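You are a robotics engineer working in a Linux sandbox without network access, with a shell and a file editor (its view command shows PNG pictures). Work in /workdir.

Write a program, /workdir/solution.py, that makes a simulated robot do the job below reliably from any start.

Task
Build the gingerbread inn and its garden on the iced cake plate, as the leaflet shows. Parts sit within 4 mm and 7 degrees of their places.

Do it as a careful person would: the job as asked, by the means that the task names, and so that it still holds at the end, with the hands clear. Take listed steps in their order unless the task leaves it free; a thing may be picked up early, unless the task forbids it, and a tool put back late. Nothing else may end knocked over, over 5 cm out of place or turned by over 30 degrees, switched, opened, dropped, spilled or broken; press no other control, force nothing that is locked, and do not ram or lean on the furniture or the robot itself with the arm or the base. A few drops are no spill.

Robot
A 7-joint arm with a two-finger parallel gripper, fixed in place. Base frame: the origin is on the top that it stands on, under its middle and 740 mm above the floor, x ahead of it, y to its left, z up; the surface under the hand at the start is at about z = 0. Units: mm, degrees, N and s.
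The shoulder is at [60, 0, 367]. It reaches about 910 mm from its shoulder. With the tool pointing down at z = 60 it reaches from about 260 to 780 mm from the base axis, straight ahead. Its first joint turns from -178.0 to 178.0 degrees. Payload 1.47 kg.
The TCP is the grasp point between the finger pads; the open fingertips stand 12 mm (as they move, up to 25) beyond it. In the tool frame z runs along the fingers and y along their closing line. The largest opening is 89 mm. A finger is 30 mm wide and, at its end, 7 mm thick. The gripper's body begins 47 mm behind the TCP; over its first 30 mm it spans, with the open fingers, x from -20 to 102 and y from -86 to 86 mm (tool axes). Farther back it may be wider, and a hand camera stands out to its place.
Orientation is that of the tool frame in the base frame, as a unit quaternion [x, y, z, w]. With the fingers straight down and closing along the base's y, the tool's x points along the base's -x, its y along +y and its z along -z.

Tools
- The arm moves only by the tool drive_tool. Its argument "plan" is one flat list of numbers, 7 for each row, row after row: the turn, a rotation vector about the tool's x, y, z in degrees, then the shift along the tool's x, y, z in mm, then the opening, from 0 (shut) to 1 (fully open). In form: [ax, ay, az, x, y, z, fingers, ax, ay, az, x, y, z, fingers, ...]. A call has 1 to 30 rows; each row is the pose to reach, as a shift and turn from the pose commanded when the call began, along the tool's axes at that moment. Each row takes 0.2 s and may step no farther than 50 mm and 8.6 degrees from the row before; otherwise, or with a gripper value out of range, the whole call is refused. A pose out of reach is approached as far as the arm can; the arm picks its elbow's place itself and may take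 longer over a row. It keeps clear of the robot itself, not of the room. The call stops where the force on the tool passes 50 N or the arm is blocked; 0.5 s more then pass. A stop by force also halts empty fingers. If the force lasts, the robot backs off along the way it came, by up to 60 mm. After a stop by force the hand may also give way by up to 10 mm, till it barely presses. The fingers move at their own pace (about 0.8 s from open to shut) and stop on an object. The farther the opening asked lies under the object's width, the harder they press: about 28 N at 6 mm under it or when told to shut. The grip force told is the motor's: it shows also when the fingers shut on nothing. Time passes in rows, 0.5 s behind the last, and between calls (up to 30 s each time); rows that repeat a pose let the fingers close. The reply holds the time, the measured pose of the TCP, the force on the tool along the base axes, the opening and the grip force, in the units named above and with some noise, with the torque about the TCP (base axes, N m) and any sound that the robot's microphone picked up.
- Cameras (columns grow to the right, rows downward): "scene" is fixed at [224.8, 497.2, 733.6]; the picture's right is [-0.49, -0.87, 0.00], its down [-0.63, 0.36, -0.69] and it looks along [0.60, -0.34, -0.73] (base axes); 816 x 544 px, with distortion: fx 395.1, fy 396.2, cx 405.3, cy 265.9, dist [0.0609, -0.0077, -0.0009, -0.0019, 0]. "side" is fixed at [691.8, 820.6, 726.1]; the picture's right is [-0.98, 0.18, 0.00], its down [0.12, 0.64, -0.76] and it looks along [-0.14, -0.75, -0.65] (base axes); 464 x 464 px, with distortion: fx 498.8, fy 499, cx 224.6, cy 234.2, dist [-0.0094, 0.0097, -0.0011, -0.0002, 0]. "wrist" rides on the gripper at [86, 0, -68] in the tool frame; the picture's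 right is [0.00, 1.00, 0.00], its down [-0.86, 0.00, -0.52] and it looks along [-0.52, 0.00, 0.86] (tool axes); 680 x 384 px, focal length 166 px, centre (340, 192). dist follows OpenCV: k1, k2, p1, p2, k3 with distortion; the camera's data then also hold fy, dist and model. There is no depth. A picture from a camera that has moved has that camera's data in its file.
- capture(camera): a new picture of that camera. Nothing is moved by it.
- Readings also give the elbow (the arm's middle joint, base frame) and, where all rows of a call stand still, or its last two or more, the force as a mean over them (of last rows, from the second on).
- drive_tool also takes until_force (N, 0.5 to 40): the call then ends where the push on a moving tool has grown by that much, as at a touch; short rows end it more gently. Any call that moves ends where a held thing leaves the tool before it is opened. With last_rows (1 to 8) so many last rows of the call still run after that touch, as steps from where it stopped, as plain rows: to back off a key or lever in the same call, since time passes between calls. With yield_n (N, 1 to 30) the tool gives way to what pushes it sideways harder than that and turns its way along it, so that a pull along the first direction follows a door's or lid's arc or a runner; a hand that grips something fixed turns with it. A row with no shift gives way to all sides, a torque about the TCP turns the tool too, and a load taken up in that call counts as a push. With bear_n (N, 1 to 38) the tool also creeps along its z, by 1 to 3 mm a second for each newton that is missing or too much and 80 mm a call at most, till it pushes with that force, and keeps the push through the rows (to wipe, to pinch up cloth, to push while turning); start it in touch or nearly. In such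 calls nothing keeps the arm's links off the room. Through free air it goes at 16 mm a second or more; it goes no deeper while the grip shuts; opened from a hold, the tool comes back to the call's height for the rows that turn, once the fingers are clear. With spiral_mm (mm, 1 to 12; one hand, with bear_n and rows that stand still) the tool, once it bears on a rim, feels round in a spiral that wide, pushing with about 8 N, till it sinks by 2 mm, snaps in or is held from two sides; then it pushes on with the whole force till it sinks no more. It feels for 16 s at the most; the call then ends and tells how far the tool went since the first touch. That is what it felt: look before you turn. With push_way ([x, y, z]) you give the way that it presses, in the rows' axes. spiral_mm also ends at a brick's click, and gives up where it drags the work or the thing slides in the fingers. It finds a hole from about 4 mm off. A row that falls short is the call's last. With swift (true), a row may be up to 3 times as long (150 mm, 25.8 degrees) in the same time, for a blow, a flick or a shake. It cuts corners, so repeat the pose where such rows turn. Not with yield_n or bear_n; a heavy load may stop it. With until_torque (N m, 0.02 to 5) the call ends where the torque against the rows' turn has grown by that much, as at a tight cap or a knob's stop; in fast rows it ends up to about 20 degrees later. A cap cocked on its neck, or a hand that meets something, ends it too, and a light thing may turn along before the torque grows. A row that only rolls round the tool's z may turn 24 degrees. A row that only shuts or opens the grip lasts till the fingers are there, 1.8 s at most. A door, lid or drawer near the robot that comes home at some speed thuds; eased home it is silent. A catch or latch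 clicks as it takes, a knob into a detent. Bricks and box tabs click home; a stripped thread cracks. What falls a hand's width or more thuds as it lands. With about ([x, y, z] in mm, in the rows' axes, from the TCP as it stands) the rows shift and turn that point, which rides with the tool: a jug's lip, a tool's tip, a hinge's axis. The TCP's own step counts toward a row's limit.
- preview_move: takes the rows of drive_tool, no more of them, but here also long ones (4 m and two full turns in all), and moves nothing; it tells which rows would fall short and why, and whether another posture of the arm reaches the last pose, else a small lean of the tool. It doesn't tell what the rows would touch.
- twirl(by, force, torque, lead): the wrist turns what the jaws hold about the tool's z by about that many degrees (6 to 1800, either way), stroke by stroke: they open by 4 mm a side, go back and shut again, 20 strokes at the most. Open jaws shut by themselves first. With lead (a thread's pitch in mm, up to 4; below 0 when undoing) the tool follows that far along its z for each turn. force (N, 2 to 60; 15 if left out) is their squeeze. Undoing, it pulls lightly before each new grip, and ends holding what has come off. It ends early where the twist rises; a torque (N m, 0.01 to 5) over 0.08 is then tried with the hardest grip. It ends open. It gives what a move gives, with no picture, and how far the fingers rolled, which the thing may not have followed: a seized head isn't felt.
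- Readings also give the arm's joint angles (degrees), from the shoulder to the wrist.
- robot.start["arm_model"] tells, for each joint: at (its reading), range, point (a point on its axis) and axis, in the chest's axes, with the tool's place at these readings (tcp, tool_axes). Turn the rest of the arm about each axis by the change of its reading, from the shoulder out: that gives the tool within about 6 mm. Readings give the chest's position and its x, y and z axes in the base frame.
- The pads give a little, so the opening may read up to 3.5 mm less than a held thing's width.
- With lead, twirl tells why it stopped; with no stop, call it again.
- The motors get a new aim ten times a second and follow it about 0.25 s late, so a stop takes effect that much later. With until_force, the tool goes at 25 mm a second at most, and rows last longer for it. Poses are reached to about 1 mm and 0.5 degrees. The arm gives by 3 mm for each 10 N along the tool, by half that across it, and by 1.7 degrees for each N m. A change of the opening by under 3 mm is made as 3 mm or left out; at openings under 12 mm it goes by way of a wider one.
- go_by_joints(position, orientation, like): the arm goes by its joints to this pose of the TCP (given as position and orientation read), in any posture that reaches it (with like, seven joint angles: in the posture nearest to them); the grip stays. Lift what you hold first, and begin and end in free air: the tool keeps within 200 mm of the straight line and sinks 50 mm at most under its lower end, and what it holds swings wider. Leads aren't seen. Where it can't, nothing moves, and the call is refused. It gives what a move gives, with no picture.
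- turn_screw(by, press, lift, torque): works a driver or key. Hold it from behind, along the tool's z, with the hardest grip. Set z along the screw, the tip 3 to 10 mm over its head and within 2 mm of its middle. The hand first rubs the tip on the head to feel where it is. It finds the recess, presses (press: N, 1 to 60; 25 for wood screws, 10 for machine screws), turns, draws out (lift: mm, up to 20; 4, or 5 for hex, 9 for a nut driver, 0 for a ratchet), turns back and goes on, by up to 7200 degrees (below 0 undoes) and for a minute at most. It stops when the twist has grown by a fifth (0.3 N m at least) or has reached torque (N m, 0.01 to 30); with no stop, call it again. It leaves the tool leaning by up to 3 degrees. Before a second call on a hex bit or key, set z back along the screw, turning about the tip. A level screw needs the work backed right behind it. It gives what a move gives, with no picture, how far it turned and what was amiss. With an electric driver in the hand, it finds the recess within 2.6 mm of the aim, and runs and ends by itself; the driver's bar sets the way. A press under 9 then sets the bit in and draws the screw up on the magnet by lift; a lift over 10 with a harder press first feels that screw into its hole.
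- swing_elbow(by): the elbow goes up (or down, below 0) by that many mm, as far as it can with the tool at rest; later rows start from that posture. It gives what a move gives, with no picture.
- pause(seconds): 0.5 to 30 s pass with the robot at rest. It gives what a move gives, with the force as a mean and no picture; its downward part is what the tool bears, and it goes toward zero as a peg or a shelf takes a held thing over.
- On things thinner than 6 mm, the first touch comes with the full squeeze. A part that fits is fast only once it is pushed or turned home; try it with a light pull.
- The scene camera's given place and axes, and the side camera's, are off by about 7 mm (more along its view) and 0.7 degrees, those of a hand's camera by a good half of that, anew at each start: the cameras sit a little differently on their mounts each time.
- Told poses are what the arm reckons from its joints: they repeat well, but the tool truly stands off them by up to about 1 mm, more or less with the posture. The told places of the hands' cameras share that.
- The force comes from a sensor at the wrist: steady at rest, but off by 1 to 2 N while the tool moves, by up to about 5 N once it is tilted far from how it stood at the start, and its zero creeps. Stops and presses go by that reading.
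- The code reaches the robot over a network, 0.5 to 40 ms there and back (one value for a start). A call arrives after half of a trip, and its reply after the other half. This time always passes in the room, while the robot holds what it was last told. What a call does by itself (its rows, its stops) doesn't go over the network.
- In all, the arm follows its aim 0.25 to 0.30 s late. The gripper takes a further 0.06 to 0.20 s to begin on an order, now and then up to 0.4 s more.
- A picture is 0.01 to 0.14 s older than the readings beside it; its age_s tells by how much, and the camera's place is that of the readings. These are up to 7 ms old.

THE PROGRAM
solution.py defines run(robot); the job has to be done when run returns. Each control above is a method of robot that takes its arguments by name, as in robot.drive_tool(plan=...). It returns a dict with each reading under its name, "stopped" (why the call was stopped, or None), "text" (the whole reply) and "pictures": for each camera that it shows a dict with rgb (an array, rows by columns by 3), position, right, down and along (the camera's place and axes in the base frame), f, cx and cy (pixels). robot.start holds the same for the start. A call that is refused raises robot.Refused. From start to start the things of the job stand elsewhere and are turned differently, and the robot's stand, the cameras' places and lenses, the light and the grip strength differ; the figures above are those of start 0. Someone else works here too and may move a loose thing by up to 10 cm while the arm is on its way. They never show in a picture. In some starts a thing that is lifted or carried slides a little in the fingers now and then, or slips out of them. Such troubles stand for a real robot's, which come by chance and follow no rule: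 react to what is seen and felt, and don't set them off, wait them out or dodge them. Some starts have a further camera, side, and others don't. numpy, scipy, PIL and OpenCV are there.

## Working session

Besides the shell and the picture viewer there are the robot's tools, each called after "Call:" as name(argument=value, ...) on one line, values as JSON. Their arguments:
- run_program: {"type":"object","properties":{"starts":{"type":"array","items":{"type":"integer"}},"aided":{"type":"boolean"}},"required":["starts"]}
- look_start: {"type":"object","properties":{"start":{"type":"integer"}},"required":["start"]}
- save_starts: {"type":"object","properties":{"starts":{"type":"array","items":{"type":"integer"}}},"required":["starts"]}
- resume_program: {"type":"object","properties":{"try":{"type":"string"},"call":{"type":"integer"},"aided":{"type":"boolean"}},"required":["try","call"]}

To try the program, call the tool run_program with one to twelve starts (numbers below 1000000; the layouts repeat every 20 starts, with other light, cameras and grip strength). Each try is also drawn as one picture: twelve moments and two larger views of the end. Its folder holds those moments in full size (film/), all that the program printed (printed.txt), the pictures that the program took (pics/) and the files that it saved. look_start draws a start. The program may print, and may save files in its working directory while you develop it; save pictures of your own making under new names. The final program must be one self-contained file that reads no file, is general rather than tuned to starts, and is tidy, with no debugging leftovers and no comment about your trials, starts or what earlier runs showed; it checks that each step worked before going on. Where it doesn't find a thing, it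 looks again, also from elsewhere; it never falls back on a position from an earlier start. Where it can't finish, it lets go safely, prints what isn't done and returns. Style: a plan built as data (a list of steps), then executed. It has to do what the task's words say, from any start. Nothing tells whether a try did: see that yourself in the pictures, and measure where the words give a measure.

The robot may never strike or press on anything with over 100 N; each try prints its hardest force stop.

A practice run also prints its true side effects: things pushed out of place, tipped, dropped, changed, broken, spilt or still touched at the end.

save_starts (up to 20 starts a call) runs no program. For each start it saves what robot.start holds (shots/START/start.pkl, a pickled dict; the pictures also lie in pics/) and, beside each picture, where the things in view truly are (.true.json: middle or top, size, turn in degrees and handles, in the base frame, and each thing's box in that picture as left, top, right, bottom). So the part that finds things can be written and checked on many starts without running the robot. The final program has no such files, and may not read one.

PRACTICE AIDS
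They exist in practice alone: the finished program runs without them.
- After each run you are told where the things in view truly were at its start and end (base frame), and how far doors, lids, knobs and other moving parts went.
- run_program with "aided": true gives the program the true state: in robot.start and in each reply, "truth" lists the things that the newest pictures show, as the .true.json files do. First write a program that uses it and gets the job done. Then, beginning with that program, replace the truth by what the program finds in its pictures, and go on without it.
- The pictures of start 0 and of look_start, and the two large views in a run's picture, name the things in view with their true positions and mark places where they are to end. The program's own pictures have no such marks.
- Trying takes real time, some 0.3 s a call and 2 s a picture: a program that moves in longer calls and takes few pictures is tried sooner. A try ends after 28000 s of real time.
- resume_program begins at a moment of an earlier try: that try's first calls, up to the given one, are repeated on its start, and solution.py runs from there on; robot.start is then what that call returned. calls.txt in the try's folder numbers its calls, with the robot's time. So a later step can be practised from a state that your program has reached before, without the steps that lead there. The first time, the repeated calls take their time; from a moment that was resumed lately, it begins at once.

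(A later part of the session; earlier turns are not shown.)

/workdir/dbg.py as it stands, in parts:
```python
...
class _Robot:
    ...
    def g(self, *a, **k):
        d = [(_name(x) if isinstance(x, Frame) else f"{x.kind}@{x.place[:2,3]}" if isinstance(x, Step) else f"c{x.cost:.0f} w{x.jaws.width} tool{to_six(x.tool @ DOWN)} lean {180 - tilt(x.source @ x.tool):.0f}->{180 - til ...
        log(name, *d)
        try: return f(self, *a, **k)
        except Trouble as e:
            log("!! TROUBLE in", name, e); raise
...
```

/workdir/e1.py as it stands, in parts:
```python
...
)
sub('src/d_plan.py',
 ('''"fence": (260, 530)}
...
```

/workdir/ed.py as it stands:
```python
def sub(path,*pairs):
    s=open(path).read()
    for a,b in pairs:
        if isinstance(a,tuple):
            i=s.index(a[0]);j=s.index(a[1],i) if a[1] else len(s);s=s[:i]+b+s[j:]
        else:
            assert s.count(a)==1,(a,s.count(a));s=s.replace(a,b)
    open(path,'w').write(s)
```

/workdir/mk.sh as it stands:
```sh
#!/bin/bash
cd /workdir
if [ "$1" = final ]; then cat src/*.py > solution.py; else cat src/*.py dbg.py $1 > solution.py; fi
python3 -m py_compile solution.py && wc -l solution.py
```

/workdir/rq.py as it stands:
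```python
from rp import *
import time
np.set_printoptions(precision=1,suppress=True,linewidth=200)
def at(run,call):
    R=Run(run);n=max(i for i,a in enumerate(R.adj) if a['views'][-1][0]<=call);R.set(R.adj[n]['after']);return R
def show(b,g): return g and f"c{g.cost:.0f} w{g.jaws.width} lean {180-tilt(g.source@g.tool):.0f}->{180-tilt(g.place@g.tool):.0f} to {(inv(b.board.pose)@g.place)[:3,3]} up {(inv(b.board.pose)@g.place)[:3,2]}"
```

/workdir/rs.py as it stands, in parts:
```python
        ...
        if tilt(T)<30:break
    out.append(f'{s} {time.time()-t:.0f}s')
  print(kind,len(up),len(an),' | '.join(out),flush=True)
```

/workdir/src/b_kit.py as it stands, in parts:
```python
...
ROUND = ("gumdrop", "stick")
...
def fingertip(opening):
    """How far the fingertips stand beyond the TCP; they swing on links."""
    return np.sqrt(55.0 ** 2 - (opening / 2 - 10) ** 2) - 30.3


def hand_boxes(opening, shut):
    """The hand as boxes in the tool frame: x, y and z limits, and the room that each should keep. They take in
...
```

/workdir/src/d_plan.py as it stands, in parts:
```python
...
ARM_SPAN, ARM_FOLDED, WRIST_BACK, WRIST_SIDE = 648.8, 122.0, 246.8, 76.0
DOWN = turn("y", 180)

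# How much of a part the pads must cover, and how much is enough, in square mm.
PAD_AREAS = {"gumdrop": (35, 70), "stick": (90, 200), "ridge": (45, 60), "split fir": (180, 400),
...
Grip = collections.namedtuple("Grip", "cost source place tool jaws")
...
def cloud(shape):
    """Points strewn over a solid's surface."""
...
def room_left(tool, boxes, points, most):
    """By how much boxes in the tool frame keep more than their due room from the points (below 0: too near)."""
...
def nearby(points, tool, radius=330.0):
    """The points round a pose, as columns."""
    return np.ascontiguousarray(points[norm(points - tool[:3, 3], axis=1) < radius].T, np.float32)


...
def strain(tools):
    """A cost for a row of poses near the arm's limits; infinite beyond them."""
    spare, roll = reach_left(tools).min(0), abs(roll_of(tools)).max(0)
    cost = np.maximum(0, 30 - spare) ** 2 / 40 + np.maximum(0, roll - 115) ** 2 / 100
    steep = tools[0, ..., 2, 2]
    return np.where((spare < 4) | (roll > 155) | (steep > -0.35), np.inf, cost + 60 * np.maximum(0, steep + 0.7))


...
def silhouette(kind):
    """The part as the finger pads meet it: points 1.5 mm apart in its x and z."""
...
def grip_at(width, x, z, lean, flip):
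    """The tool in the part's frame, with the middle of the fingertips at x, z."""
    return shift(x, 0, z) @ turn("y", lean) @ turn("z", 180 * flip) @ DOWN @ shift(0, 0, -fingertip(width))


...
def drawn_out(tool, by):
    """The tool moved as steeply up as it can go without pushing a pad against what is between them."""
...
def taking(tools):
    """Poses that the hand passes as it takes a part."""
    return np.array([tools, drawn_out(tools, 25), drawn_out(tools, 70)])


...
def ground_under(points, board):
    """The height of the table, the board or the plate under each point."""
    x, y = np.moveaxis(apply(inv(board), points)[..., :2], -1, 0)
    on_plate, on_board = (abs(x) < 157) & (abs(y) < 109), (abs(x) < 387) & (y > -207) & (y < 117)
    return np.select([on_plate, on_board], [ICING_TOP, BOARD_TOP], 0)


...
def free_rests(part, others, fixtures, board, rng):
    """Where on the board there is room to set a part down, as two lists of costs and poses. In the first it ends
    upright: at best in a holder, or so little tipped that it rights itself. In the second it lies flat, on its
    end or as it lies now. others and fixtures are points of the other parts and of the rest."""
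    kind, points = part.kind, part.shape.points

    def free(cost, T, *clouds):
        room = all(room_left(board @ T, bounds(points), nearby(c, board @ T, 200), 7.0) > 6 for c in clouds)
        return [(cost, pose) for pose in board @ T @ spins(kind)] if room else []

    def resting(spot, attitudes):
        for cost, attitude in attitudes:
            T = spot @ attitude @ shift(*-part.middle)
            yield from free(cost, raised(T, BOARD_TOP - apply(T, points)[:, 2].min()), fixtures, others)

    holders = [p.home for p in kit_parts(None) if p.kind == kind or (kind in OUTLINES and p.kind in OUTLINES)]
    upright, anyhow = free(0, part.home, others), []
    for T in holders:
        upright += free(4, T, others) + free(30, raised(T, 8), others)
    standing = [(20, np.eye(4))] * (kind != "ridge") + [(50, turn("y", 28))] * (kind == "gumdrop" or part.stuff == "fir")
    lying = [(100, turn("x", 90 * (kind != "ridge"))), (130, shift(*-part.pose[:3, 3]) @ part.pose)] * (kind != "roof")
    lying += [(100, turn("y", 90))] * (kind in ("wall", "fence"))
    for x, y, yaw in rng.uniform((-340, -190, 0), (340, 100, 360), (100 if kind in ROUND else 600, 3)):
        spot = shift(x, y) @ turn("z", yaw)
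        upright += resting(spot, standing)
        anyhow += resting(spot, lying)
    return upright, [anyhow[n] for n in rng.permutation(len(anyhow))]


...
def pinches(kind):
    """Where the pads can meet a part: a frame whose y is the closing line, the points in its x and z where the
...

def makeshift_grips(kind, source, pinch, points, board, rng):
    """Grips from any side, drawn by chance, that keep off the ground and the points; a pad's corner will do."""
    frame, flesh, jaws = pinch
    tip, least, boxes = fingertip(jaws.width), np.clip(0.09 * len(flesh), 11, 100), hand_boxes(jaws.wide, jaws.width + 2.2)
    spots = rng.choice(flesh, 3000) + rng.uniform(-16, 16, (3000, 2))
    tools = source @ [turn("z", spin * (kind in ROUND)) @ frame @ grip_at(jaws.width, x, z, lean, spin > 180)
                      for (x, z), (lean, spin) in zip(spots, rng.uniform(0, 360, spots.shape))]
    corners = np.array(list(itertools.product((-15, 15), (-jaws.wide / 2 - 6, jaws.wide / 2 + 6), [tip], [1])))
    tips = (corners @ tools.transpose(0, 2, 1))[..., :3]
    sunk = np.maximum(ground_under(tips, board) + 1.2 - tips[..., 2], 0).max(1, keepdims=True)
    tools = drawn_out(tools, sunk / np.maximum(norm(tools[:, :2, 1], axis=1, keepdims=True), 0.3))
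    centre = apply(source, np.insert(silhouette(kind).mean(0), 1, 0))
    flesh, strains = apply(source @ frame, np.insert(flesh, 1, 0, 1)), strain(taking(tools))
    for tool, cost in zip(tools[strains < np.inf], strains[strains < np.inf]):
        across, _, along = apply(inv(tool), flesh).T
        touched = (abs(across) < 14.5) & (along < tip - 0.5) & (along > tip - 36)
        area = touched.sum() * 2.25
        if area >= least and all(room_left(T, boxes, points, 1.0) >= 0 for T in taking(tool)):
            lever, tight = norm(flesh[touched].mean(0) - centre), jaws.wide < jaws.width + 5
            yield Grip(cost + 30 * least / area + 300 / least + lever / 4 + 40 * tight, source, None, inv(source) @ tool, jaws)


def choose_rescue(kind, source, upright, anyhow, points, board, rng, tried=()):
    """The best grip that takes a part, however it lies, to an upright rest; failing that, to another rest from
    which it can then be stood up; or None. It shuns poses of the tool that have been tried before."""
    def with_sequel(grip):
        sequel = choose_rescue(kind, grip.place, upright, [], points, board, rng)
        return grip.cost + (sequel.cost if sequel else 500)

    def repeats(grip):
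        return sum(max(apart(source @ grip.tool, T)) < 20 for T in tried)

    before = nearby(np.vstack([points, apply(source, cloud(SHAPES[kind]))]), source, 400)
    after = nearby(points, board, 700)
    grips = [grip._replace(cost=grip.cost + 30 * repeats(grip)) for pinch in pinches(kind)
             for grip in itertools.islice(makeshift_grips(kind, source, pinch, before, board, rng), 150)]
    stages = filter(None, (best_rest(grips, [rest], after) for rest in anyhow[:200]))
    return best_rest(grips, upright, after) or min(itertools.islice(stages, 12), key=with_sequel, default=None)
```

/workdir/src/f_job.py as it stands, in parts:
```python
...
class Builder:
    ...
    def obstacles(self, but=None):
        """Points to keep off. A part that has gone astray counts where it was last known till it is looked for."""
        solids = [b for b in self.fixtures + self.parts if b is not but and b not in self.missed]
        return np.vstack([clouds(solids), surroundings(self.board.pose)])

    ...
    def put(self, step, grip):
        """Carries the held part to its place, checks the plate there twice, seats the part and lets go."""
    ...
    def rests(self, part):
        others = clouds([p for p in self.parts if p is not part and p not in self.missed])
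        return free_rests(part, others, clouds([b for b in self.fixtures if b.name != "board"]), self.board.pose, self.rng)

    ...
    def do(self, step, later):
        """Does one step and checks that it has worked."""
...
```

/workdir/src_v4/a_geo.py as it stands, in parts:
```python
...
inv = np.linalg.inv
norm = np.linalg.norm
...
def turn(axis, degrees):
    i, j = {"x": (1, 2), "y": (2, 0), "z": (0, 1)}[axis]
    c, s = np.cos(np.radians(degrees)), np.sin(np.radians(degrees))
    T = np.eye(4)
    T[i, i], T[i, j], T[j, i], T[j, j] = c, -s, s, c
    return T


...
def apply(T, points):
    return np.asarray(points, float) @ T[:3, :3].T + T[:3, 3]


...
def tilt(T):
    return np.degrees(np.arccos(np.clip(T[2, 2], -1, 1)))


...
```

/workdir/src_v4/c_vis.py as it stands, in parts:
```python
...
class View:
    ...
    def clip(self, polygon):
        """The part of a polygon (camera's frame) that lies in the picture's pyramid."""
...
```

View /workdir/v/a.png

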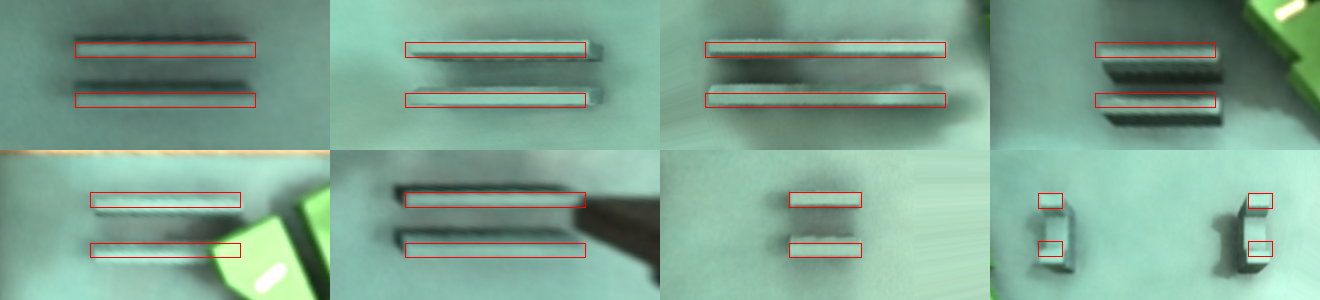

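```bash
cd /workdir && export OMP_NUM_THREADS=1 && python3 - <<'E'
from ed import sub
sub('src/d_plan.py',(('def makeshift_grips','def choose_rescue'),'''def strewn_tools(kind, source, pinch, board, rng):
    """Poses of the tool, drawn by chance, that come at the pinch from above and stop short of the ground."""
    frame, flesh, jaws = pinch
    tools = source @ [turn("z", spin * (kind in ROUND)) @ frame @ grip_at(jaws.width, 0, 0, lean, spin > 180)
                      for lean, spin in rng.uniform(0, 360, (500, 2))]
    tools = np.tile(tools[tools[:, 2, 2] < FLATTEST], (20, 1, 1))
    aims = rng.choice(flesh, len(tools)) @ (source @ frame)[:3, ::2].T
    offsets = np.einsum("ni,nij->nj", aims, tools[:, :3, ::2]) + rng.uniform((-16, 2), (16, 22), (len(tools), 2))
    tools[:, :3, 3] += np.einsum("nij,nj->ni", tools[:, :3, ::2], offsets)
    corners = np.array(list(itertools.product((-15, 15), (-jaws.wide / 2 - 6, jaws.wide / 2 + 6), [fingertip(jaws.width)], [1])))
    tips = (corners @ tools.transpose(0, 2, 1))[..., :3]
    sunk = np.maximum(ground_under(tips, board) + 1.2 - tips[..., 2], 0).max(1, keepdims=True)
    return drawn_out(tools, sunk / np.maximum(norm(tools[:, :2, 1], axis=1, keepdims=True), 0.3))


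def makeshift_grips(kind, source, pinch, points, board, rng):
    """Grips from any side that keep off the points; a pad's corner will do."""
    (frame, flesh, jaws), tools = pinch, strewn_tools(kind, source, pinch, board, rng)
    tip, least, boxes = fingertip(jaws.width), np.clip(0.09 * len(flesh), 11, 100), hand_boxes(jaws.wide, jaws.width + 2.2)
    centre = apply(source, np.insert(silhouette(kind).mean(0), 1, 0))
    flesh, strains = apply(source @ frame, np.insert(flesh, 1, 0, 1)), strain(taking(tools))
    for tool, cost in zip(tools[strains < np.inf], strains[strains < np.inf]):
        across, _, along = apply(inv(tool), flesh).T
        touched = (abs(across) < 14.5) & (along < tip - 0.5) & (along > tip - 36)
        area = touched.sum() * 2.25
        if area >= least and all(room_left(T, boxes, points, 1.0) >= 0 for T in taking(tool)):
            lever, tight = norm(flesh[touched].mean(0) - centre), jaws.wide < jaws.width + 5
            yield Grip(cost + 30 * least / area + 300 / least + lever / 4 + 40 * tight, source, None, inv(source) @ tool, jaws)


'''),
('''DOWN = turn("y", 180)
''','''DOWN = turn("y", 180)
FLATTEST = -0.35  # the upward part of the tool's axis when it leans most
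'''),('(steep > -0.35)','(steep > FLATTEST)'),('100 if kind in ROUND else 600','100 if kind in ROUND else 1500'))
E
python3 - <<'E'
from rq import *
for run,name,call in (('56','pointed fir#8',378),('56','pointed fir#8',473),('56','pointed fir#8',551),('56','pointed fir#8',753),('56','pointed fir#8',875),('53','pointed fir#8',430),('56','red gumdrop#18',1075)):
    R=at('024_start'+run,call);b=R.b;p=R.F[name];B=b.board.pose;t=time.time();up,an=b.rests(p);pts=b.obstacles(p);T=inv(B)@p.pose;t1=time.time()-t
    before=nearby(np.vstack([pts,apply(p.pose,cloud(p.shape))]),p.pose,400);out=[]
    for pi in pinches(p.kind):
        G=list(itertools.islice(makeshift_grips(p.kind,p.pose,pi,before,B,b.rng),150));L=[180-tilt(g.source@g.tool) for g in G]
        out.append((pi[2].width,len(G),L and (round(min(L)),round(max(L)))))
    print(call,T[:3,3],T[:3,2],len(up),len(an),out,f'{t1:.0f}s')
    for i in range(3):
        t=time.time();g=choose_rescue(p.kind,p.pose,*b.rests(p),pts,B,b.rng);print('    ',show(b,g),f'{time.time()-t:.0f}s')
        if not g or tilt(g.place)<30:break
        p.put(g.place,b.board)
E
```

```text
378 [264.3  99.7  26.7] [ 0.4 -0.9 -0.1] 1054 34 [(8.0, 0, []), (49, 0, []), (60, 49, (13, 24))] 3s
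     c178 w60 lean 16->16 to [ 269.3 -130.7   26.9] up [ 0.8  0.5 -0.1] 9s
     c91 w49 lean 32->66 to [ 108.6 -168.    14. ] up [-0.  0.  1.] 5s
473 [384.3 -74.8  17.1] [-1.  -0.1  0. ] 1054 34 [(8.0, 0, []), (49, 82, (38, 69)), (60, 150, (1, 68))] 3s
     c144 w60 lean 5->5 to [ 207.5 -101.2   18. ] up [-0.1 -1.   0. ] 17s
     c142 w60 lean 1->1 to [ 372.7 -108.9   18. ] up [-1.  0.  0.] 24s
     c72 w49 lean 52->38 to [336.  -84.1  14. ] up [-0.  0.  1.] 5s
551 [-197.  -141.3   17.3] [-0.3 -0.9 -0. ] 1054 30 [(8.0, 0, []), (49, 68, (25, 40)), (60, 150, (15, 38))] 3s
     c175 w60 lean 35->35 to [285.9 -78.1  18.4] up [ 0.9 -0.4 -0. ] 11s
     c62 w49 lean 64->27 to [225.  94.  14.] up [-0.  0.  1.] 5s
753 [ 280.1 -100.1   17.4] [ 1. -0. -0.] 1062 30 [(8.0, 0, []), (49, 150, (13, 48)), (60, 125, (1, 25))] 3s
     c142 w60 lean 1->1 to [343.7 -64.9  18. ] up [-0.7 -0.7  0. ] 25s
     c71 w49 lean 53->37 to [225.  42.  14.] up [-0.  0.  1.] 5s
875 [-207.4  117.5   17.5] [ 0.1 -1.  -0. ] 1062 34 [(8.0, 0, []), (49, 0, []), (60, 33, (11, 24))] 3s
     c147 w60 lean 13->13 to [ 362.8 -118.9   18. ] up [-0.9  0.5  0. ] 10s
     c142 w60 lean 0->0 to [ 236.4 -228.5   18. ] up [-0.5  0.8  0. ] 23s
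     c99 w49 lean 22->68 to [ 266.8 -154.2   14. ] up [-0.  0.  1.] 5s
430 [167.5 144.8  13.1] [ 0.4 -0.8  0.4] 1058 344 [(8.0, 0, []), (49, 0, []), (60, 0, [])] 3s
     None 7s
1075 [-92.4  -5.2  37.5] [-0.  -1.  -0.1] 1200 984 [(18.0, 0, []), (21, 0, [])] 0s
     None 2s
```

```bash
cd /workdir && export OMP_NUM_THREADS=1 && ./mk.sh && (python3 fake.py 17 blind topple:10 topple:20 & python3 fake.py 3 blind topple:13 topple:17; wait) 2>&1 | tail -12 | cut -c1-200
```

```text
1941 solution.py
EVENT topple purple gumdrop
With 12 of 20 parts in place: the purple gumdrop has left the fingers.
EVENT topple yellow gumdrop
With 13 of 20 parts in place: the yellow gumdrop has left the fingers.
3 t 935 left 0 margin [ 72  43 116   8  69  74  16] J6 -20 elbow 401 step 13 {} [2, 3, 2, 4, 3, 2, 4, 2, 2, 3, 6, 5, 3]
EVENT topple pointed fir
With 9 of 20 parts in place: the pointed fir has left the fingers.
EVENT topple fence
With 16 of 20 parts in place: the fence has left the fingers.
17 t 1002 left 0 margin [ 80  39 132   4  65  80  24] J6 3 elbow 374 step 17 {} [6, 5, 11, 4, 2, 3, 2, 4, 3, 2]
```

Call:
run_program(starts=[57,58,59,60,61,62,63,64,65,66,67,68], aided=true)

```text
start 57: the program ran to its end; ended at 666 s after 359 calls; force stops 0; side effects: none; picture: runs/025_start57/film.png
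truly, at the start (base frame, mm): iced cake plate middle [388.0, 348.0, 29.0], turned 87.0 degrees; gingerbread side wall middle [487.0, 62.0, 44.0], turned 87.0 degrees; gingerbread gable middle [280.0, 74.0, 77.0], turned 87.0 degrees; gingerbread roof middle [383.0, 68.0, 62.0], turned 87.0 degrees; split fir biscuit middle [360.0, 575.0, 52.0], turned 87.0 degrees; pointed fir biscuit middle [308.0, 578.0, 60.0], turned 87.0 degrees; gingerbread fence middle [412.0, 582.0, 32.0], turned 87.0 degrees; gingerbread side wall middle [539.0, 59.0, 44.0], turned 87.0 degrees; gingerbread gable middle [332.0, 71.0, 77.0], turned 87.0 degrees; gingerbread roof middle [435.0, 65.0, 62.0], turned 87.0 degrees; split fir biscuit middle [365.0, 675.0, 52.0], turned 87.0 degrees; pointed fir biscuit middle [313.0, 678.0, 60.0], turned 87.0 degrees; gingerbread fence middle [464.0, 579.0, 32.0], turned 87.0 degrees; gingerbread sign middle [432.0, 681.0, 45.0], turned 87.0 degrees; short peppermint stick middle [563.0, 424.0, 44.0], turned 87.0 degrees; short peppermint stick middle [566.0, 479.0, 44.0], turned 87.0 degrees
truly, at the end (base frame, mm): iced cake plate middle [388.0, 348.0, 29.0], turned 87.0 degrees; gingerbread side wall middle [350.0, 295.0, 60.0], turned -3.0 degrees; gingerbread gable middle [398.0, 348.0, 93.0], turned 87.0 degrees; gingerbread roof middle [352.0, 309.0, 126.0], turned -3.0 degrees; split fir biscuit middle [337.0, 229.0, 68.0], turned -3.0 degrees; pointed fir biscuit middle [337.0, 229.0, 76.0], turned 87.0 degrees; gingerbread fence middle [489.0, 438.0, 48.0], turned 87.0 degrees; gingerbread side wall middle [356.0, 405.0, 60.0], turned -3.0 degrees; gingerbread gable middle [308.0, 353.0, 93.0], turned 87.0 degrees; gingerbread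 roof middle [356.0, 391.0, 126.0], turned 177.0 degrees; split fir biscuit middle [350.0, 472.0, 68.0], turned -3.0 degrees; pointed fir biscuit middle [350.0, 472.0, 76.0], turned 87.0 degrees; gingerbread fence middle [479.0, 248.0, 48.0], turned 87.0 degrees; gingerbread sign middle [435.0, 474.0, 61.0], turned 87.0 degrees; short peppermint stick middle [482.0, 316.0, 60.0], turned 87.0 degrees; short peppermint stick middle [486.0, 371.0, 60.0], turned 117.0 degrees

start 58: the program ran to its end; ended at 724 s after 377 calls; force stops 0; side effects: none; picture: runs/025_start58/film.png
truly, at the start (base frame, mm): iced cake plate middle [412.0, -360.0, 29.0], turned 1.0 degrees; gingerbread side wall middle [135.0, -482.0, 44.0], turned 1.0 degrees; gingerbread gable middle [130.0, -274.0, 77.0], turned 1.0 degrees; gingerbread roof middle [133.0, -378.0, 62.0], turned 1.0 degrees; split fir biscuit middle [636.0, -313.0, 52.0], turned 1.0 degrees; pointed fir biscuit middle [635.0, -261.0, 60.0], turned 1.0 degrees; gingerbread fence middle [648.0, -365.0, 32.0], turned 1.0 degrees; gingerbread side wall middle [137.0, -534.0, 44.0], turned 1.0 degrees; gingerbread gable middle [131.0, -326.0, 77.0], turned 1.0 degrees; gingerbread roof middle [134.0, -430.0, 62.0], turned 1.0 degrees; split fir biscuit middle [736.0, -310.0, 52.0], turned 1.0 degrees; pointed fir biscuit middle [735.0, -258.0, 60.0], turned 1.0 degrees; gingerbread fence middle [649.0, -417.0, 32.0], turned 1.0 degrees; gingerbread sign middle [748.0, -376.0, 45.0], turned 1.0 degrees; short peppermint stick middle [502.0, -528.0, 44.0], turned 1.0 degrees; short peppermint stick middle [557.0, -526.0, 44.0], turned 1.0 degrees
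truly, at the end (base frame, mm): iced cake plate middle [412.0, -360.0, 29.0], turned 1.0 degrees; gingerbread side wall middle [356.0, -326.0, 60.0], turned -88.0 degrees; gingerbread gable middle [413.0, -369.0, 93.0], turned 2.0 degrees; gingerbread roof middle [371.0, -326.0, 126.0], turned -88.0 degrees; split fir biscuit middle [289.0, -319.0, 68.0], turned -88.0 degrees; pointed fir biscuit middle [289.0, -319.0, 76.0], turned 2.0 degrees; gingerbread fence middle [510.0, -453.0, 48.0], turned 1.0 degrees; gingerbread side wall middle [466.0, -323.0, 60.0], turned -88.0 degrees; gingerbread gable middle [410.0, -280.0, 93.0], turned 2.0 degrees; gingerbread roof middle [452.0, -324.0, 126.0], turned -88.0 degrees; split fir biscuit middle [533.0, -312.0, 68.0], turned -89.0 degrees; pointed fir biscuit middle [533.0, -312.0, 76.0], turned 2.0 degrees; gingerbread fence middle [320.0, -458.0, 48.0], turned 1.0 degrees; gingerbread sign middle [542.0, -396.0, 61.0], turned 1.0 degrees; short peppermint stick middle [387.0, -456.0, 60.0], turned 31.0 degrees; short peppermint stick middle [443.0, -455.0, 60.0], turned 2.0 degrees
With 11 of 20 parts in place: a part isn't where it was.

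start 59: the program ran to its end; ended at 981 s after 501 calls; force stops 0; side effects: none; picture: runs/025_start59/film.png
truly, at the start (base frame, mm): iced cake plate middle [585.0, 12.0, 29.0], turned 131.0 degrees; gingerbread side wall middle [856.0, -123.0, 44.0], turned 131.0 degrees; gingerbread gable middle [699.0, -259.0, 77.0], turned 131.0 degrees; gingerbread roof middle [778.0, -191.0, 62.0], turned 131.0 degrees; split fir biscuit middle [406.0, 155.0, 52.0], turned 131.0 degrees; pointed fir biscuit middle [367.0, 121.0, 60.0], turned 131.0 degrees; gingerbread fence middle [439.0, 197.0, 32.0], turned 131.0 degrees; gingerbread side wall middle [895.0, -88.0, 44.0], turned 131.0 degrees; gingerbread gable middle [739.0, -225.0, 77.0], turned 131.0 degrees; gingerbread roof middle [817.0, -157.0, 62.0], turned 131.0 degrees; split fir biscuit middle [340.0, 230.0, 52.0], turned 131.0 degrees; pointed fir biscuit middle [301.0, 196.0, 60.0], turned 131.0 degrees; gingerbread fence middle [478.0, 231.0, 32.0], turned 131.0 degrees; gingerbread sign middle [383.0, 281.0, 45.0], turned 131.0 degrees; short peppermint stick middle [657.0, 188.0, 44.0], turned 131.0 degrees; short peppermint stick middle [621.0, 230.0, 44.0], turned 131.0 degrees
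truly, at the end (base frame, mm): iced cake plate middle [585.0, 12.0, 29.0], turned 131.0 degrees; gingerbread side wall middle [595.0, -52.0, 60.0], turned 41.0 degrees; gingerbread gable middle [593.0, 18.0, 93.0], turned 131.0 degrees; gingerbread roof middle [532.0, 19.0, 126.0], turned -139.0 degrees; split fir biscuit middle [632.0, -110.0, 68.0], turned -139.0 degrees; pointed fir biscuit middle [632.0, -111.0, 76.0], turned 131.0 degrees; gingerbread fence middle [595.0, 146.0, 48.0], turned 131.0 degrees; gingerbread side wall middle [523.0, 30.0, 60.0], turned 41.0 degrees; gingerbread gable middle [525.0, -41.0, 93.0], turned 131.0 degrees; gingerbread roof middle [584.0, -44.0, 126.0], turned -139.0 degrees; split fir biscuit middle [471.0, 74.0, 68.0], turned -139.0 degrees; pointed fir biscuit middle [472.0, 74.0, 76.0], turned -49.0 degrees; gingerbread fence middle [719.0, 5.0, 48.0], turned 132.0 degrees; gingerbread sign middle [531.0, 134.0, 61.0], turned -48.0 degrees; short peppermint stick middle [676.0, 54.0, 60.0], turned 176.0 degrees; short peppermint stick middle [638.0, 96.0, 60.0], turned -154.0 degrees
With 5 of 20 parts in place: the roof didn't go home.
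With 15 of 20 parts in place: the sign didn't go home.

start 60: the program ran to its end; ended at 672 s after 357 calls; force stops 0; side effects: none; picture: runs/025_start60/film.png
truly, at the start (base frame, mm): iced cake plate middle [559.0, 43.0, 29.0], turned 135.0 degrees; gingerbread side wall middle [838.0, -76.0, 44.0], turned 135.0 degrees; gingerbread gable middle [689.0, -222.0, 77.0], turned 135.0 degrees; gingerbread roof middle [764.0, -149.0, 62.0], turned 135.0 degrees; split fir biscuit middle [372.0, 174.0, 52.0], turned 135.0 degrees; pointed fir biscuit middle [335.0, 138.0, 60.0], turned 135.0 degrees; gingerbread fence middle [402.0, 218.0, 32.0], turned 135.0 degrees; gingerbread side wall middle [875.0, -40.0, 44.0], turned 135.0 degrees; gingerbread gable middle [727.0, -186.0, 77.0], turned 135.0 degrees; gingerbread roof middle [801.0, -113.0, 62.0], turned 135.0 degrees; split fir biscuit middle [302.0, 246.0, 52.0], turned 135.0 degrees; pointed fir biscuit middle [265.0, 209.0, 60.0], turned 135.0 degrees; gingerbread fence middle [439.0, 254.0, 32.0], turned 135.0 degrees; gingerbread sign middle [342.0, 299.0, 45.0], turned 135.0 degrees; short peppermint stick middle [621.0, 223.0, 44.0], turned 135.0 degrees; short peppermint stick middle [582.0, 262.0, 44.0], turned 135.0 degrees
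truly, at the end (base frame, mm): iced cake plate middle [559.0, 43.0, 29.0], turned 135.0 degrees; gingerbread side wall middle [573.0, -21.0, 60.0], turned 45.0 degrees; gingerbread gable middle [567.0, 49.0, 93.0], turned 135.0 degrees; gingerbread roof middle [506.0, 47.0, 126.0], turned -135.0 degrees; split fir biscuit middle [613.0, -76.0, 68.0], turned -135.0 degrees; pointed fir biscuit middle [613.0, -76.0, 76.0], turned 135.0 degrees; gingerbread fence middle [561.0, 177.0, 48.0], turned 135.0 degrees; gingerbread side wall middle [496.0, 57.0, 60.0], turned 45.0 degrees; gingerbread gable middle [502.0, -14.0, 93.0], turned 135.0 degrees; gingerbread roof middle [563.0, -12.0, 126.0], turned -135.0 degrees; split fir biscuit middle [441.0, 99.0, 68.0], turned -135.0 degrees; pointed fir biscuit middle [441.0, 99.0, 76.0], turned 135.0 degrees; gingerbread fence middle [694.0, 43.0, 48.0], turned -45.0 degrees; gingerbread sign middle [498.0, 162.0, 61.0], turned -45.0 degrees; short peppermint stick middle [648.0, 90.0, 60.0], turned 179.0 degrees; short peppermint stick middle [607.0, 130.0, 60.0], turned -150.0 degrees

start 61: the program ran to its end; ended at 684 s after 357 calls; force stops 0; side effects: none; picture: runs/025_start61/film.png
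truly, at the start (base frame, mm): iced cake plate middle [249.0, 438.0, 29.0], turned 96.0 degrees; gingerbread side wall middle [392.0, 171.0, 44.0], turned 96.0 degrees; gingerbread gable middle [185.0, 150.0, 77.0], turned 96.0 degrees; gingerbread roof middle [289.0, 161.0, 62.0], turned 96.0 degrees; split fir biscuit middle [186.0, 658.0, 52.0], turned 96.0 degrees; pointed fir biscuit middle [134.0, 653.0, 60.0], turned 96.0 degrees; gingerbread fence middle [237.0, 673.0, 32.0], turned 96.0 degrees; gingerbread side wall middle [444.0, 177.0, 44.0], turned 96.0 degrees; gingerbread gable middle [237.0, 156.0, 77.0], turned 96.0 degrees; gingerbread roof middle [341.0, 166.0, 62.0], turned 96.0 degrees; split fir biscuit middle [176.0, 758.0, 52.0], turned 96.0 degrees; pointed fir biscuit middle [124.0, 752.0, 60.0], turned 96.0 degrees; gingerbread fence middle [288.0, 679.0, 32.0], turned 96.0 degrees; gingerbread sign middle [240.0, 774.0, 45.0], turned 96.0 degrees; short peppermint stick middle [410.0, 540.0, 44.0], turned 96.0 degrees; short peppermint stick middle [404.0, 595.0, 44.0], turned 96.0 degrees
truly, at the end (base frame, mm): iced cake plate middle [249.0, 438.0, 29.0], turned 96.0 degrees; gingerbread side wall middle [220.0, 380.0, 60.0], turned 6.0 degrees; gingerbread gable middle [260.0, 439.0, 93.0], turned 96.0 degrees; gingerbread roof middle [219.0, 394.0, 126.0], turned 6.0 degrees; split fir biscuit middle [218.0, 312.0, 68.0], turned 6.0 degrees; pointed fir biscuit middle [218.0, 311.0, 76.0], turned 96.0 degrees; gingerbread fence middle [335.0, 543.0, 48.0], turned 96.0 degrees; gingerbread side wall middle [209.0, 490.0, 60.0], turned -174.0 degrees; gingerbread gable middle [170.0, 430.0, 93.0], turned 96.0 degrees; gingerbread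 roof middle [211.0, 475.0, 126.0], turned -174.0 degrees; split fir biscuit middle [192.0, 556.0, 68.0], turned 6.0 degrees; pointed fir biscuit middle [192.0, 556.0, 76.0], turned 95.0 degrees; gingerbread fence middle [355.0, 353.0, 48.0], turned 96.0 degrees; gingerbread sign middle [277.0, 571.0, 61.0], turned 96.0 degrees; short peppermint stick middle [348.0, 420.0, 60.0], turned 96.0 degrees; short peppermint stick middle [342.0, 476.0, 60.0], turned 126.0 degrees

start 62: the program ran to its end; ended at 691 s after 361 calls; force stops 0; side effects: none; picture: runs/025_start62/film.png
truly, at the start (base frame, mm): iced cake plate middle [360.0, 350.0, 29.0], turned 91.0 degrees; gingerbread side wall middle [480.0, 72.0, 44.0], turned 91.0 degrees; gingerbread gable middle [272.0, 68.0, 77.0], turned 91.0 degrees; gingerbread roof middle [376.0, 70.0, 62.0], turned 91.0 degrees; split fir biscuit middle [315.0, 574.0, 52.0], turned 91.0 degrees; pointed fir biscuit middle [263.0, 573.0, 60.0], turned 91.0 degrees; gingerbread fence middle [367.0, 585.0, 32.0], turned 91.0 degrees; gingerbread side wall middle [532.0, 73.0, 44.0], turned 91.0 degrees; gingerbread gable middle [324.0, 69.0, 77.0], turned 91.0 degrees; gingerbread roof middle [428.0, 71.0, 62.0], turned 91.0 degrees; split fir biscuit middle [314.0, 674.0, 52.0], turned 91.0 degrees; pointed fir biscuit middle [262.0, 673.0, 60.0], turned 91.0 degrees; gingerbread fence middle [419.0, 586.0, 32.0], turned 91.0 degrees; gingerbread sign middle [379.0, 685.0, 45.0], turned 91.0 degrees; short peppermint stick middle [529.0, 438.0, 44.0], turned 91.0 degrees; short peppermint stick middle [528.0, 493.0, 44.0], turned 91.0 degrees
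truly, at the end (base frame, mm): iced cake plate middle [360.0, 350.0, 29.0], turned 91.0 degrees; gingerbread side wall middle [327.0, 294.0, 60.0], turned 1.0 degrees; gingerbread gable middle [371.0, 350.0, 93.0], turned -89.0 degrees; gingerbread roof middle [326.0, 308.0, 126.0], turned 1.0 degrees; split fir biscuit middle [318.0, 227.0, 68.0], turned 1.0 degrees; pointed fir biscuit middle [318.0, 227.0, 76.0], turned 91.0 degrees; gingerbread fence middle [454.0, 447.0, 48.0], turned 91.0 degrees; gingerbread side wall middle [324.0, 404.0, 60.0], turned 1.0 degrees; gingerbread gable middle [280.0, 348.0, 93.0], turned 91.0 degrees; gingerbread roof middle [324.0, 389.0, 126.0], turned -179.0 degrees; split fir biscuit middle [313.0, 471.0, 68.0], turned 1.0 degrees; pointed fir biscuit middle [314.0, 471.0, 76.0], turned 91.0 degrees; gingerbread fence middle [458.0, 256.0, 48.0], turned 91.0 degrees; gingerbread sign middle [398.0, 478.0, 61.0], turned 91.0 degrees; short peppermint stick middle [456.0, 323.0, 60.0], turned 91.0 degrees; short peppermint stick middle [455.0, 379.0, 60.0], turned 121.0 degrees

start 63: the program ran to its end; ended at 716 s after 376 calls; force stops 0; side effects: none; picture: runs/025_start63/film.png
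truly, at the start (base frame, mm): iced cake plate middle [326.0, -347.0, 29.0], turned 0.0 degrees; gingerbread side wall middle [45.0, -460.0, 44.0], turned 0.0 degrees; gingerbread gable middle [46.0, -252.0, 77.0], turned 0.0 degrees; gingerbread roof middle [46.0, -356.0, 62.0], turned 0.0 degrees; split fir biscuit middle [551.0, -308.0, 52.0], turned 0.0 degrees; pointed fir biscuit middle [551.0, -256.0, 60.0], turned 0.0 degrees; gingerbread fence middle [561.0, -360.0, 32.0], turned 0.0 degrees; gingerbread side wall middle [44.0, -512.0, 44.0], turned 0.0 degrees; gingerbread gable middle [46.0, -304.0, 77.0], turned 0.0 degrees; gingerbread roof middle [45.0, -408.0, 62.0], turned 0.0 degrees; split fir biscuit middle [651.0, -309.0, 52.0], turned 0.0 degrees; pointed fir biscuit middle [651.0, -257.0, 60.0], turned 0.0 degrees; gingerbread fence middle [560.0, -412.0, 32.0], turned 0.0 degrees; gingerbread sign middle [660.0, -375.0, 45.0], turned 0.0 degrees; short peppermint stick middle [409.0, -518.0, 44.0], turned 0.0 degrees; short peppermint stick middle [464.0, -518.0, 44.0], turned 0.0 degrees
truly, at the end (base frame, mm): iced cake plate middle [326.0, -347.0, 29.0], turned 0.0 degrees; gingerbread side wall middle [270.0, -312.0, 60.0], turned -91.0 degrees; gingerbread gable middle [324.0, -357.0, 93.0], turned -1.0 degrees; gingerbread roof middle [284.0, -313.0, 126.0], turned 89.0 degrees; split fir biscuit middle [204.0, -302.0, 68.0], turned -91.0 degrees; pointed fir biscuit middle [204.0, -302.0, 76.0], turned 179.0 degrees; gingerbread fence middle [419.0, -444.0, 48.0], turned -1.0 degrees; gingerbread side wall middle [380.0, -313.0, 60.0], turned -91.0 degrees; gingerbread gable middle [325.0, -267.0, 93.0], turned 179.0 degrees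; gingerbread roof middle [366.0, -312.0, 126.0], turned -91.0 degrees; split fir biscuit middle [448.0, -304.0, 68.0], turned -90.0 degrees; pointed fir biscuit middle [448.0, -304.0, 76.0], turned 0.0 degrees; gingerbread fence middle [230.0, -443.0, 48.0], turned 179.0 degrees; gingerbread sign middle [454.0, -388.0, 61.0], turned -1.0 degrees; short peppermint stick middle [297.0, -444.0, 60.0], turned 30.0 degrees; short peppermint stick middle [353.0, -443.0, 60.0], turned 75.0 degrees

start 64: the program ran to its end; ended at 665 s after 362 calls; force stops 0; side effects: none; picture: runs/025_start64/film.png
truly, at the start (base frame, mm): iced cake plate middle [423.0, -309.0, 29.0], turned -7.0 degrees; gingerbread side wall middle [132.0, -390.0, 44.0], turned -7.0 degrees; gingerbread gable middle [156.0, -184.0, 77.0], turned -7.0 degrees; gingerbread roof middle [144.0, -287.0, 62.0], turned -7.0 degrees; split fir biscuit middle [652.0, -295.0, 52.0], turned -7.0 degrees; pointed fir biscuit middle [658.0, -243.0, 60.0], turned -7.0 degrees; gingerbread fence middle [655.0, -348.0, 32.0], turned -7.0 degrees; gingerbread side wall middle [126.0, -442.0, 44.0], turned -7.0 degrees; gingerbread gable middle [150.0, -236.0, 77.0], turned -7.0 degrees; gingerbread roof middle [138.0, -339.0, 62.0], turned -7.0 degrees; split fir biscuit middle [751.0, -307.0, 52.0], turned -7.0 degrees; pointed fir biscuit middle [757.0, -255.0, 60.0], turned -7.0 degrees; gingerbread fence middle [649.0, -399.0, 32.0], turned -7.0 degrees; gingerbread sign middle [753.0, -373.0, 45.0], turned -7.0 degrees; short peppermint stick middle [488.0, -488.0, 44.0], turned -7.0 degrees; short peppermint stick middle [542.0, -494.0, 44.0], turned -7.0 degrees
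truly, at the end (base frame, mm): iced cake plate middle [423.0, -309.0, 29.0], turned -7.0 degrees; gingerbread side wall middle [373.0, -268.0, 60.0], turned -97.0 degrees; gingerbread gable middle [422.0, -319.0, 93.0], turned -7.0 degrees; gingerbread roof middle [387.0, -271.0, 126.0], turned 83.0 degrees; split fir biscuit middle [308.0, -250.0, 68.0], turned -97.0 degrees; pointed fir biscuit middle [308.0, -250.0, 76.0], turned -7.0 degrees; gingerbread fence middle [507.0, -416.0, 48.0], turned -7.0 degrees; gingerbread side wall middle [482.0, -281.0, 60.0], turned -97.0 degrees; gingerbread gable middle [433.0, -230.0, 93.0], turned -7.0 degrees; gingerbread roof middle [468.0, -279.0, 126.0], turned -97.0 degrees; split fir biscuit middle [551.0, -278.0, 68.0], turned -97.0 degrees; pointed fir biscuit middle [550.0, -278.0, 76.0], turned -7.0 degrees; gingerbread fence middle [319.0, -393.0, 48.0], turned -7.0 degrees; gingerbread sign middle [547.0, -365.0, 61.0], turned -7.0 degrees; short peppermint stick middle [385.0, -401.0, 60.0], turned -7.0 degrees; short peppermint stick middle [440.0, -407.0, 60.0], turned 23.0 degrees

start 65: the program ran to its end; ended at 729 s after 367 calls; force stops 0; side effects: none; picture: runs/025_start65/film.png
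truly, at the start (base frame, mm): iced cake plate middle [579.0, 84.0, 29.0], turned 140.0 degrees; gingerbread side wall middle [867.0, -10.0, 44.0], turned 140.0 degrees; gingerbread gable middle [733.0, -169.0, 77.0], turned 140.0 degrees; gingerbread roof middle [800.0, -89.0, 62.0], turned 140.0 degrees; split fir biscuit middle [381.0, 198.0, 52.0], turned 140.0 degrees; pointed fir biscuit middle [347.0, 158.0, 60.0], turned 140.0 degrees; gingerbread fence middle [407.0, 244.0, 32.0], turned 140.0 degrees; gingerbread side wall middle [901.0, 30.0, 44.0], turned 140.0 degrees; gingerbread gable middle [766.0, -129.0, 77.0], turned 140.0 degrees; gingerbread roof middle [833.0, -50.0, 62.0], turned 140.0 degrees; split fir biscuit middle [305.0, 263.0, 52.0], turned 140.0 degrees; pointed fir biscuit middle [271.0, 223.0, 60.0], turned 140.0 degrees; gingerbread fence middle [441.0, 284.0, 32.0], turned 140.0 degrees; gingerbread sign middle [340.0, 319.0, 45.0], turned 140.0 degrees; short peppermint stick middle [624.0, 268.0, 44.0], turned 140.0 degrees; short peppermint stick middle [582.0, 304.0, 44.0], turned 140.0 degrees
truly, at the end (base frame, mm): iced cake plate middle [579.0, 84.0, 29.0], turned 140.0 degrees; gingerbread side wall middle [599.0, 21.0, 60.0], turned 50.0 degrees; gingerbread gable middle [586.0, 91.0, 93.0], turned 140.0 degrees; gingerbread roof middle [525.0, 81.0, 126.0], turned -130.0 degrees; split fir biscuit middle [643.0, -30.0, 68.0], turned -130.0 degrees; pointed fir biscuit middle [643.0, -30.0, 76.0], turned -40.0 degrees; gingerbread fence middle [570.0, 218.0, 48.0], turned 140.0 degrees; gingerbread side wall middle [515.0, 92.0, 60.0], turned 50.0 degrees; gingerbread gable middle [528.0, 22.0, 93.0], turned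 140.0 degrees; gingerbread roof middle [587.0, 29.0, 126.0], turned -130.0 degrees; split fir biscuit middle [457.0, 129.0, 68.0], turned -130.0 degrees; pointed fir biscuit middle [456.0, 129.0, 76.0], turned 140.0 degrees; gingerbread fence middle [714.0, 95.0, 48.0], turned 140.0 degrees; gingerbread sign middle [508.0, 196.0, 61.0], turned -40.0 degrees; short peppermint stick middle [663.0, 138.0, 60.0], turned -175.0 degrees; short peppermint stick middle [620.0, 174.0, 60.0], turned -144.0 degrees

start 66: the program ran to its end; ended at 683 s after 365 calls; force stops 0; side effects: none; picture: runs/025_start66/film.png
truly, at the start (base frame, mm): iced cake plate middle [523.0, 28.0, 29.0], turned 40.0 degrees; gingerbread side wall middle [384.0, -241.0, 44.0], turned 40.0 degrees; gingerbread gable middle [249.0, -82.0, 77.0], turned 40.0 degrees; gingerbread roof middle [316.0, -162.0, 62.0], turned 40.0 degrees; split fir biscuit middle [667.0, 205.0, 52.0], turned 40.0 degrees; pointed fir biscuit middle [634.0, 245.0, 60.0], turned 40.0 degrees; gingerbread fence middle [709.0, 172.0, 32.0], turned 40.0 degrees; gingerbread side wall middle [418.0, -280.0, 44.0], turned 40.0 degrees; gingerbread gable middle [283.0, -122.0, 77.0], turned 40.0 degrees; gingerbread roof middle [350.0, -201.0, 62.0], turned 40.0 degrees; split fir biscuit middle [743.0, 270.0, 52.0], turned 40.0 degrees; pointed fir biscuit middle [710.0, 310.0, 60.0], turned 40.0 degrees; gingerbread fence middle [742.0, 133.0, 32.0], turned 40.0 degrees; gingerbread sign middle [794.0, 226.0, 45.0], turned 40.0 degrees; short peppermint stick middle [697.0, -46.0, 44.0], turned 40.0 degrees; short peppermint stick middle [739.0, -10.0, 44.0], turned 40.0 degrees
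truly, at the end (base frame, mm): iced cake plate middle [523.0, 28.0, 29.0], turned 40.0 degrees; gingerbread side wall middle [458.0, 20.0, 60.0], turned -50.0 degrees; gingerbread gable middle [529.0, 20.0, 93.0], turned 40.0 degrees; gingerbread roof middle [469.0, 28.0, 126.0], turned -50.0 degrees; split fir biscuit middle [400.0, -17.0, 68.0], turned -50.0 degrees; pointed fir biscuit middle [401.0, -17.0, 76.0], turned 40.0 degrees; gingerbread fence middle [657.0, 16.0, 48.0], turned 40.0 degrees; gingerbread side wall middle [542.0, 90.0, 60.0], turned -50.0 degrees; gingerbread gable middle [470.0, 89.0, 93.0], turned 40.0 degrees; gingerbread roof middle [531.0, 81.0, 126.0], turned 130.0 degrees; split fir biscuit middle [587.0, 142.0, 68.0], turned -50.0 degrees; pointed fir biscuit middle [587.0, 142.0, 76.0], turned 40.0 degrees; gingerbread fence middle [512.0, -106.0, 48.0], turned 40.0 degrees; gingerbread sign middle [645.0, 80.0, 61.0], turned 40.0 degrees; short peppermint stick middle [563.0, -62.0, 60.0], turned 40.0 degrees; short peppermint stick middle [606.0, -26.0, 60.0], turned 70.0 degrees

start 67: the program ran to its end; ended at 729 s after 376 calls; force stops 0; side effects: none; picture: runs/025_start67/film.png
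truly, at the start (base frame, mm): iced cake plate middle [510.0, 36.0, 29.0], turned 48.0 degrees; gingerbread side wall middle [407.0, -249.0, 44.0], turned 48.0 degrees; gingerbread gable middle [253.0, -109.0, 77.0], turned 48.0 degrees; gingerbread roof middle [330.0, -179.0, 62.0], turned 48.0 degrees; split fir biscuit middle [631.0, 230.0, 52.0], turned 48.0 degrees; pointed fir biscuit middle [592.0, 265.0, 60.0], turned 48.0 degrees; gingerbread fence middle [676.0, 202.0, 32.0], turned 48.0 degrees; gingerbread side wall middle [446.0, -284.0, 44.0], turned 48.0 degrees; gingerbread gable middle [292.0, -144.0, 77.0], turned 48.0 degrees; gingerbread roof middle [369.0, -214.0, 62.0], turned 48.0 degrees; split fir biscuit middle [698.0, 304.0, 52.0], turned 48.0 degrees; pointed fir biscuit middle [660.0, 339.0, 60.0], turned 48.0 degrees; gingerbread fence middle [715.0, 168.0, 32.0], turned 48.0 degrees; gingerbread sign middle [754.0, 267.0, 45.0], turned 48.0 degrees; short peppermint stick middle [693.0, -15.0, 44.0], turned 48.0 degrees; short peppermint stick middle [730.0, 25.0, 44.0], turned 48.0 degrees
truly, at the end (base frame, mm): iced cake plate middle [510.0, 36.0, 29.0], turned 48.0 degrees; gingerbread side wall middle [447.0, 19.0, 60.0], turned -42.0 degrees; gingerbread gable middle [517.0, 29.0, 93.0], turned 48.0 degrees; gingerbread roof middle [457.0, 29.0, 126.0], turned -43.0 degrees; split fir biscuit middle [395.0, -25.0, 68.0], turned -42.0 degrees; pointed fir biscuit middle [395.0, -24.0, 76.0], turned 48.0 degrees; gingerbread fence middle [645.0, 41.0, 48.0], turned 47.0 degrees; gingerbread side wall middle [521.0, 100.0, 60.0], turned -42.0 degrees; gingerbread gable middle [450.0, 90.0, 93.0], turned 47.0 degrees; gingerbread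 roof middle [511.0, 89.0, 126.0], turned -43.0 degrees; split fir biscuit middle [559.0, 156.0, 68.0], turned -43.0 degrees; pointed fir biscuit middle [558.0, 156.0, 76.0], turned 47.0 degrees; gingerbread fence middle [517.0, -99.0, 48.0], turned 47.0 degrees; gingerbread sign middle [625.0, 104.0, 61.0], turned 48.0 degrees; short peppermint stick middle [563.0, -50.0, 60.0], turned 48.0 degrees; short peppermint stick middle [600.0, -7.0, 60.0], turned 78.0 degrees
With 14 of 20 parts in place: a part isn't where it was.

start 68: the program ran to its end; ended at 846 s after 442 calls; force stops 0; side effects: none; picture: runs/025_start68/film.png
truly, at the start (base frame, mm): iced cake plate middle [285.0, -408.0, 29.0], turned 2.0 degrees; gingerbread side wall middle [8.0, -530.0, 44.0], turned 2.0 degrees; gingerbread gable middle [3.0, -322.0, 77.0], turned 2.0 degrees; gingerbread roof middle [5.0, -426.0, 62.0], turned 2.0 degrees; split fir biscuit middle [509.0, -361.0, 52.0], turned 2.0 degrees; pointed fir biscuit middle [507.0, -309.0, 60.0], turned 2.0 degrees; gingerbread fence middle [520.0, -413.0, 32.0], turned 2.0 degrees; gingerbread side wall middle [9.0, -582.0, 44.0], turned 2.0 degrees; gingerbread gable middle [4.0, -374.0, 77.0], turned 2.0 degrees; gingerbread roof middle [7.0, -478.0, 62.0], turned 2.0 degrees; split fir biscuit middle [609.0, -358.0, 52.0], turned 2.0 degrees; pointed fir biscuit middle [607.0, -306.0, 60.0], turned 2.0 degrees; gingerbread fence middle [522.0, -465.0, 32.0], turned 2.0 degrees; gingerbread sign middle [621.0, -424.0, 45.0], turned 2.0 degrees; short peppermint stick middle [374.0, -575.0, 44.0], turned 2.0 degrees; short peppermint stick middle [429.0, -574.0, 44.0], turned 2.0 degrees
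truly, at the end (base frame, mm): iced cake plate middle [285.0, -408.0, 29.0], turned 2.0 degrees; gingerbread side wall middle [229.0, -374.0, 60.0], turned -88.0 degrees; gingerbread gable middle [285.0, -418.0, 93.0], turned 2.0 degrees; gingerbread roof middle [243.0, -375.0, 126.0], turned -88.0 degrees; split fir biscuit middle [162.0, -367.0, 68.0], turned -88.0 degrees; pointed fir biscuit middle [163.0, -367.0, 76.0], turned 2.0 degrees; gingerbread fence middle [383.0, -502.0, 48.0], turned 2.0 degrees; gingerbread side wall middle [339.0, -371.0, 60.0], turned -88.0 degrees; gingerbread gable middle [283.0, -328.0, 93.0], turned 2.0 degrees; gingerbread roof middle [325.0, -371.0, 126.0], turned 92.0 degrees; split fir biscuit middle [406.0, -359.0, 68.0], turned -88.0 degrees; pointed fir biscuit middle [407.0, -359.0, 76.0], turned 2.0 degrees; gingerbread fence middle [193.0, -506.0, 48.0], turned -179.0 degrees; gingerbread sign middle [413.0, -445.0, 61.0], turned 2.0 degrees; short peppermint stick middle [260.0, -504.0, 60.0], turned 32.0 degrees; short peppermint stick middle [315.0, -503.0, 60.0], turned 77.0 degrees
With 3 of 20 parts in place: the gable didn't go home.
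```

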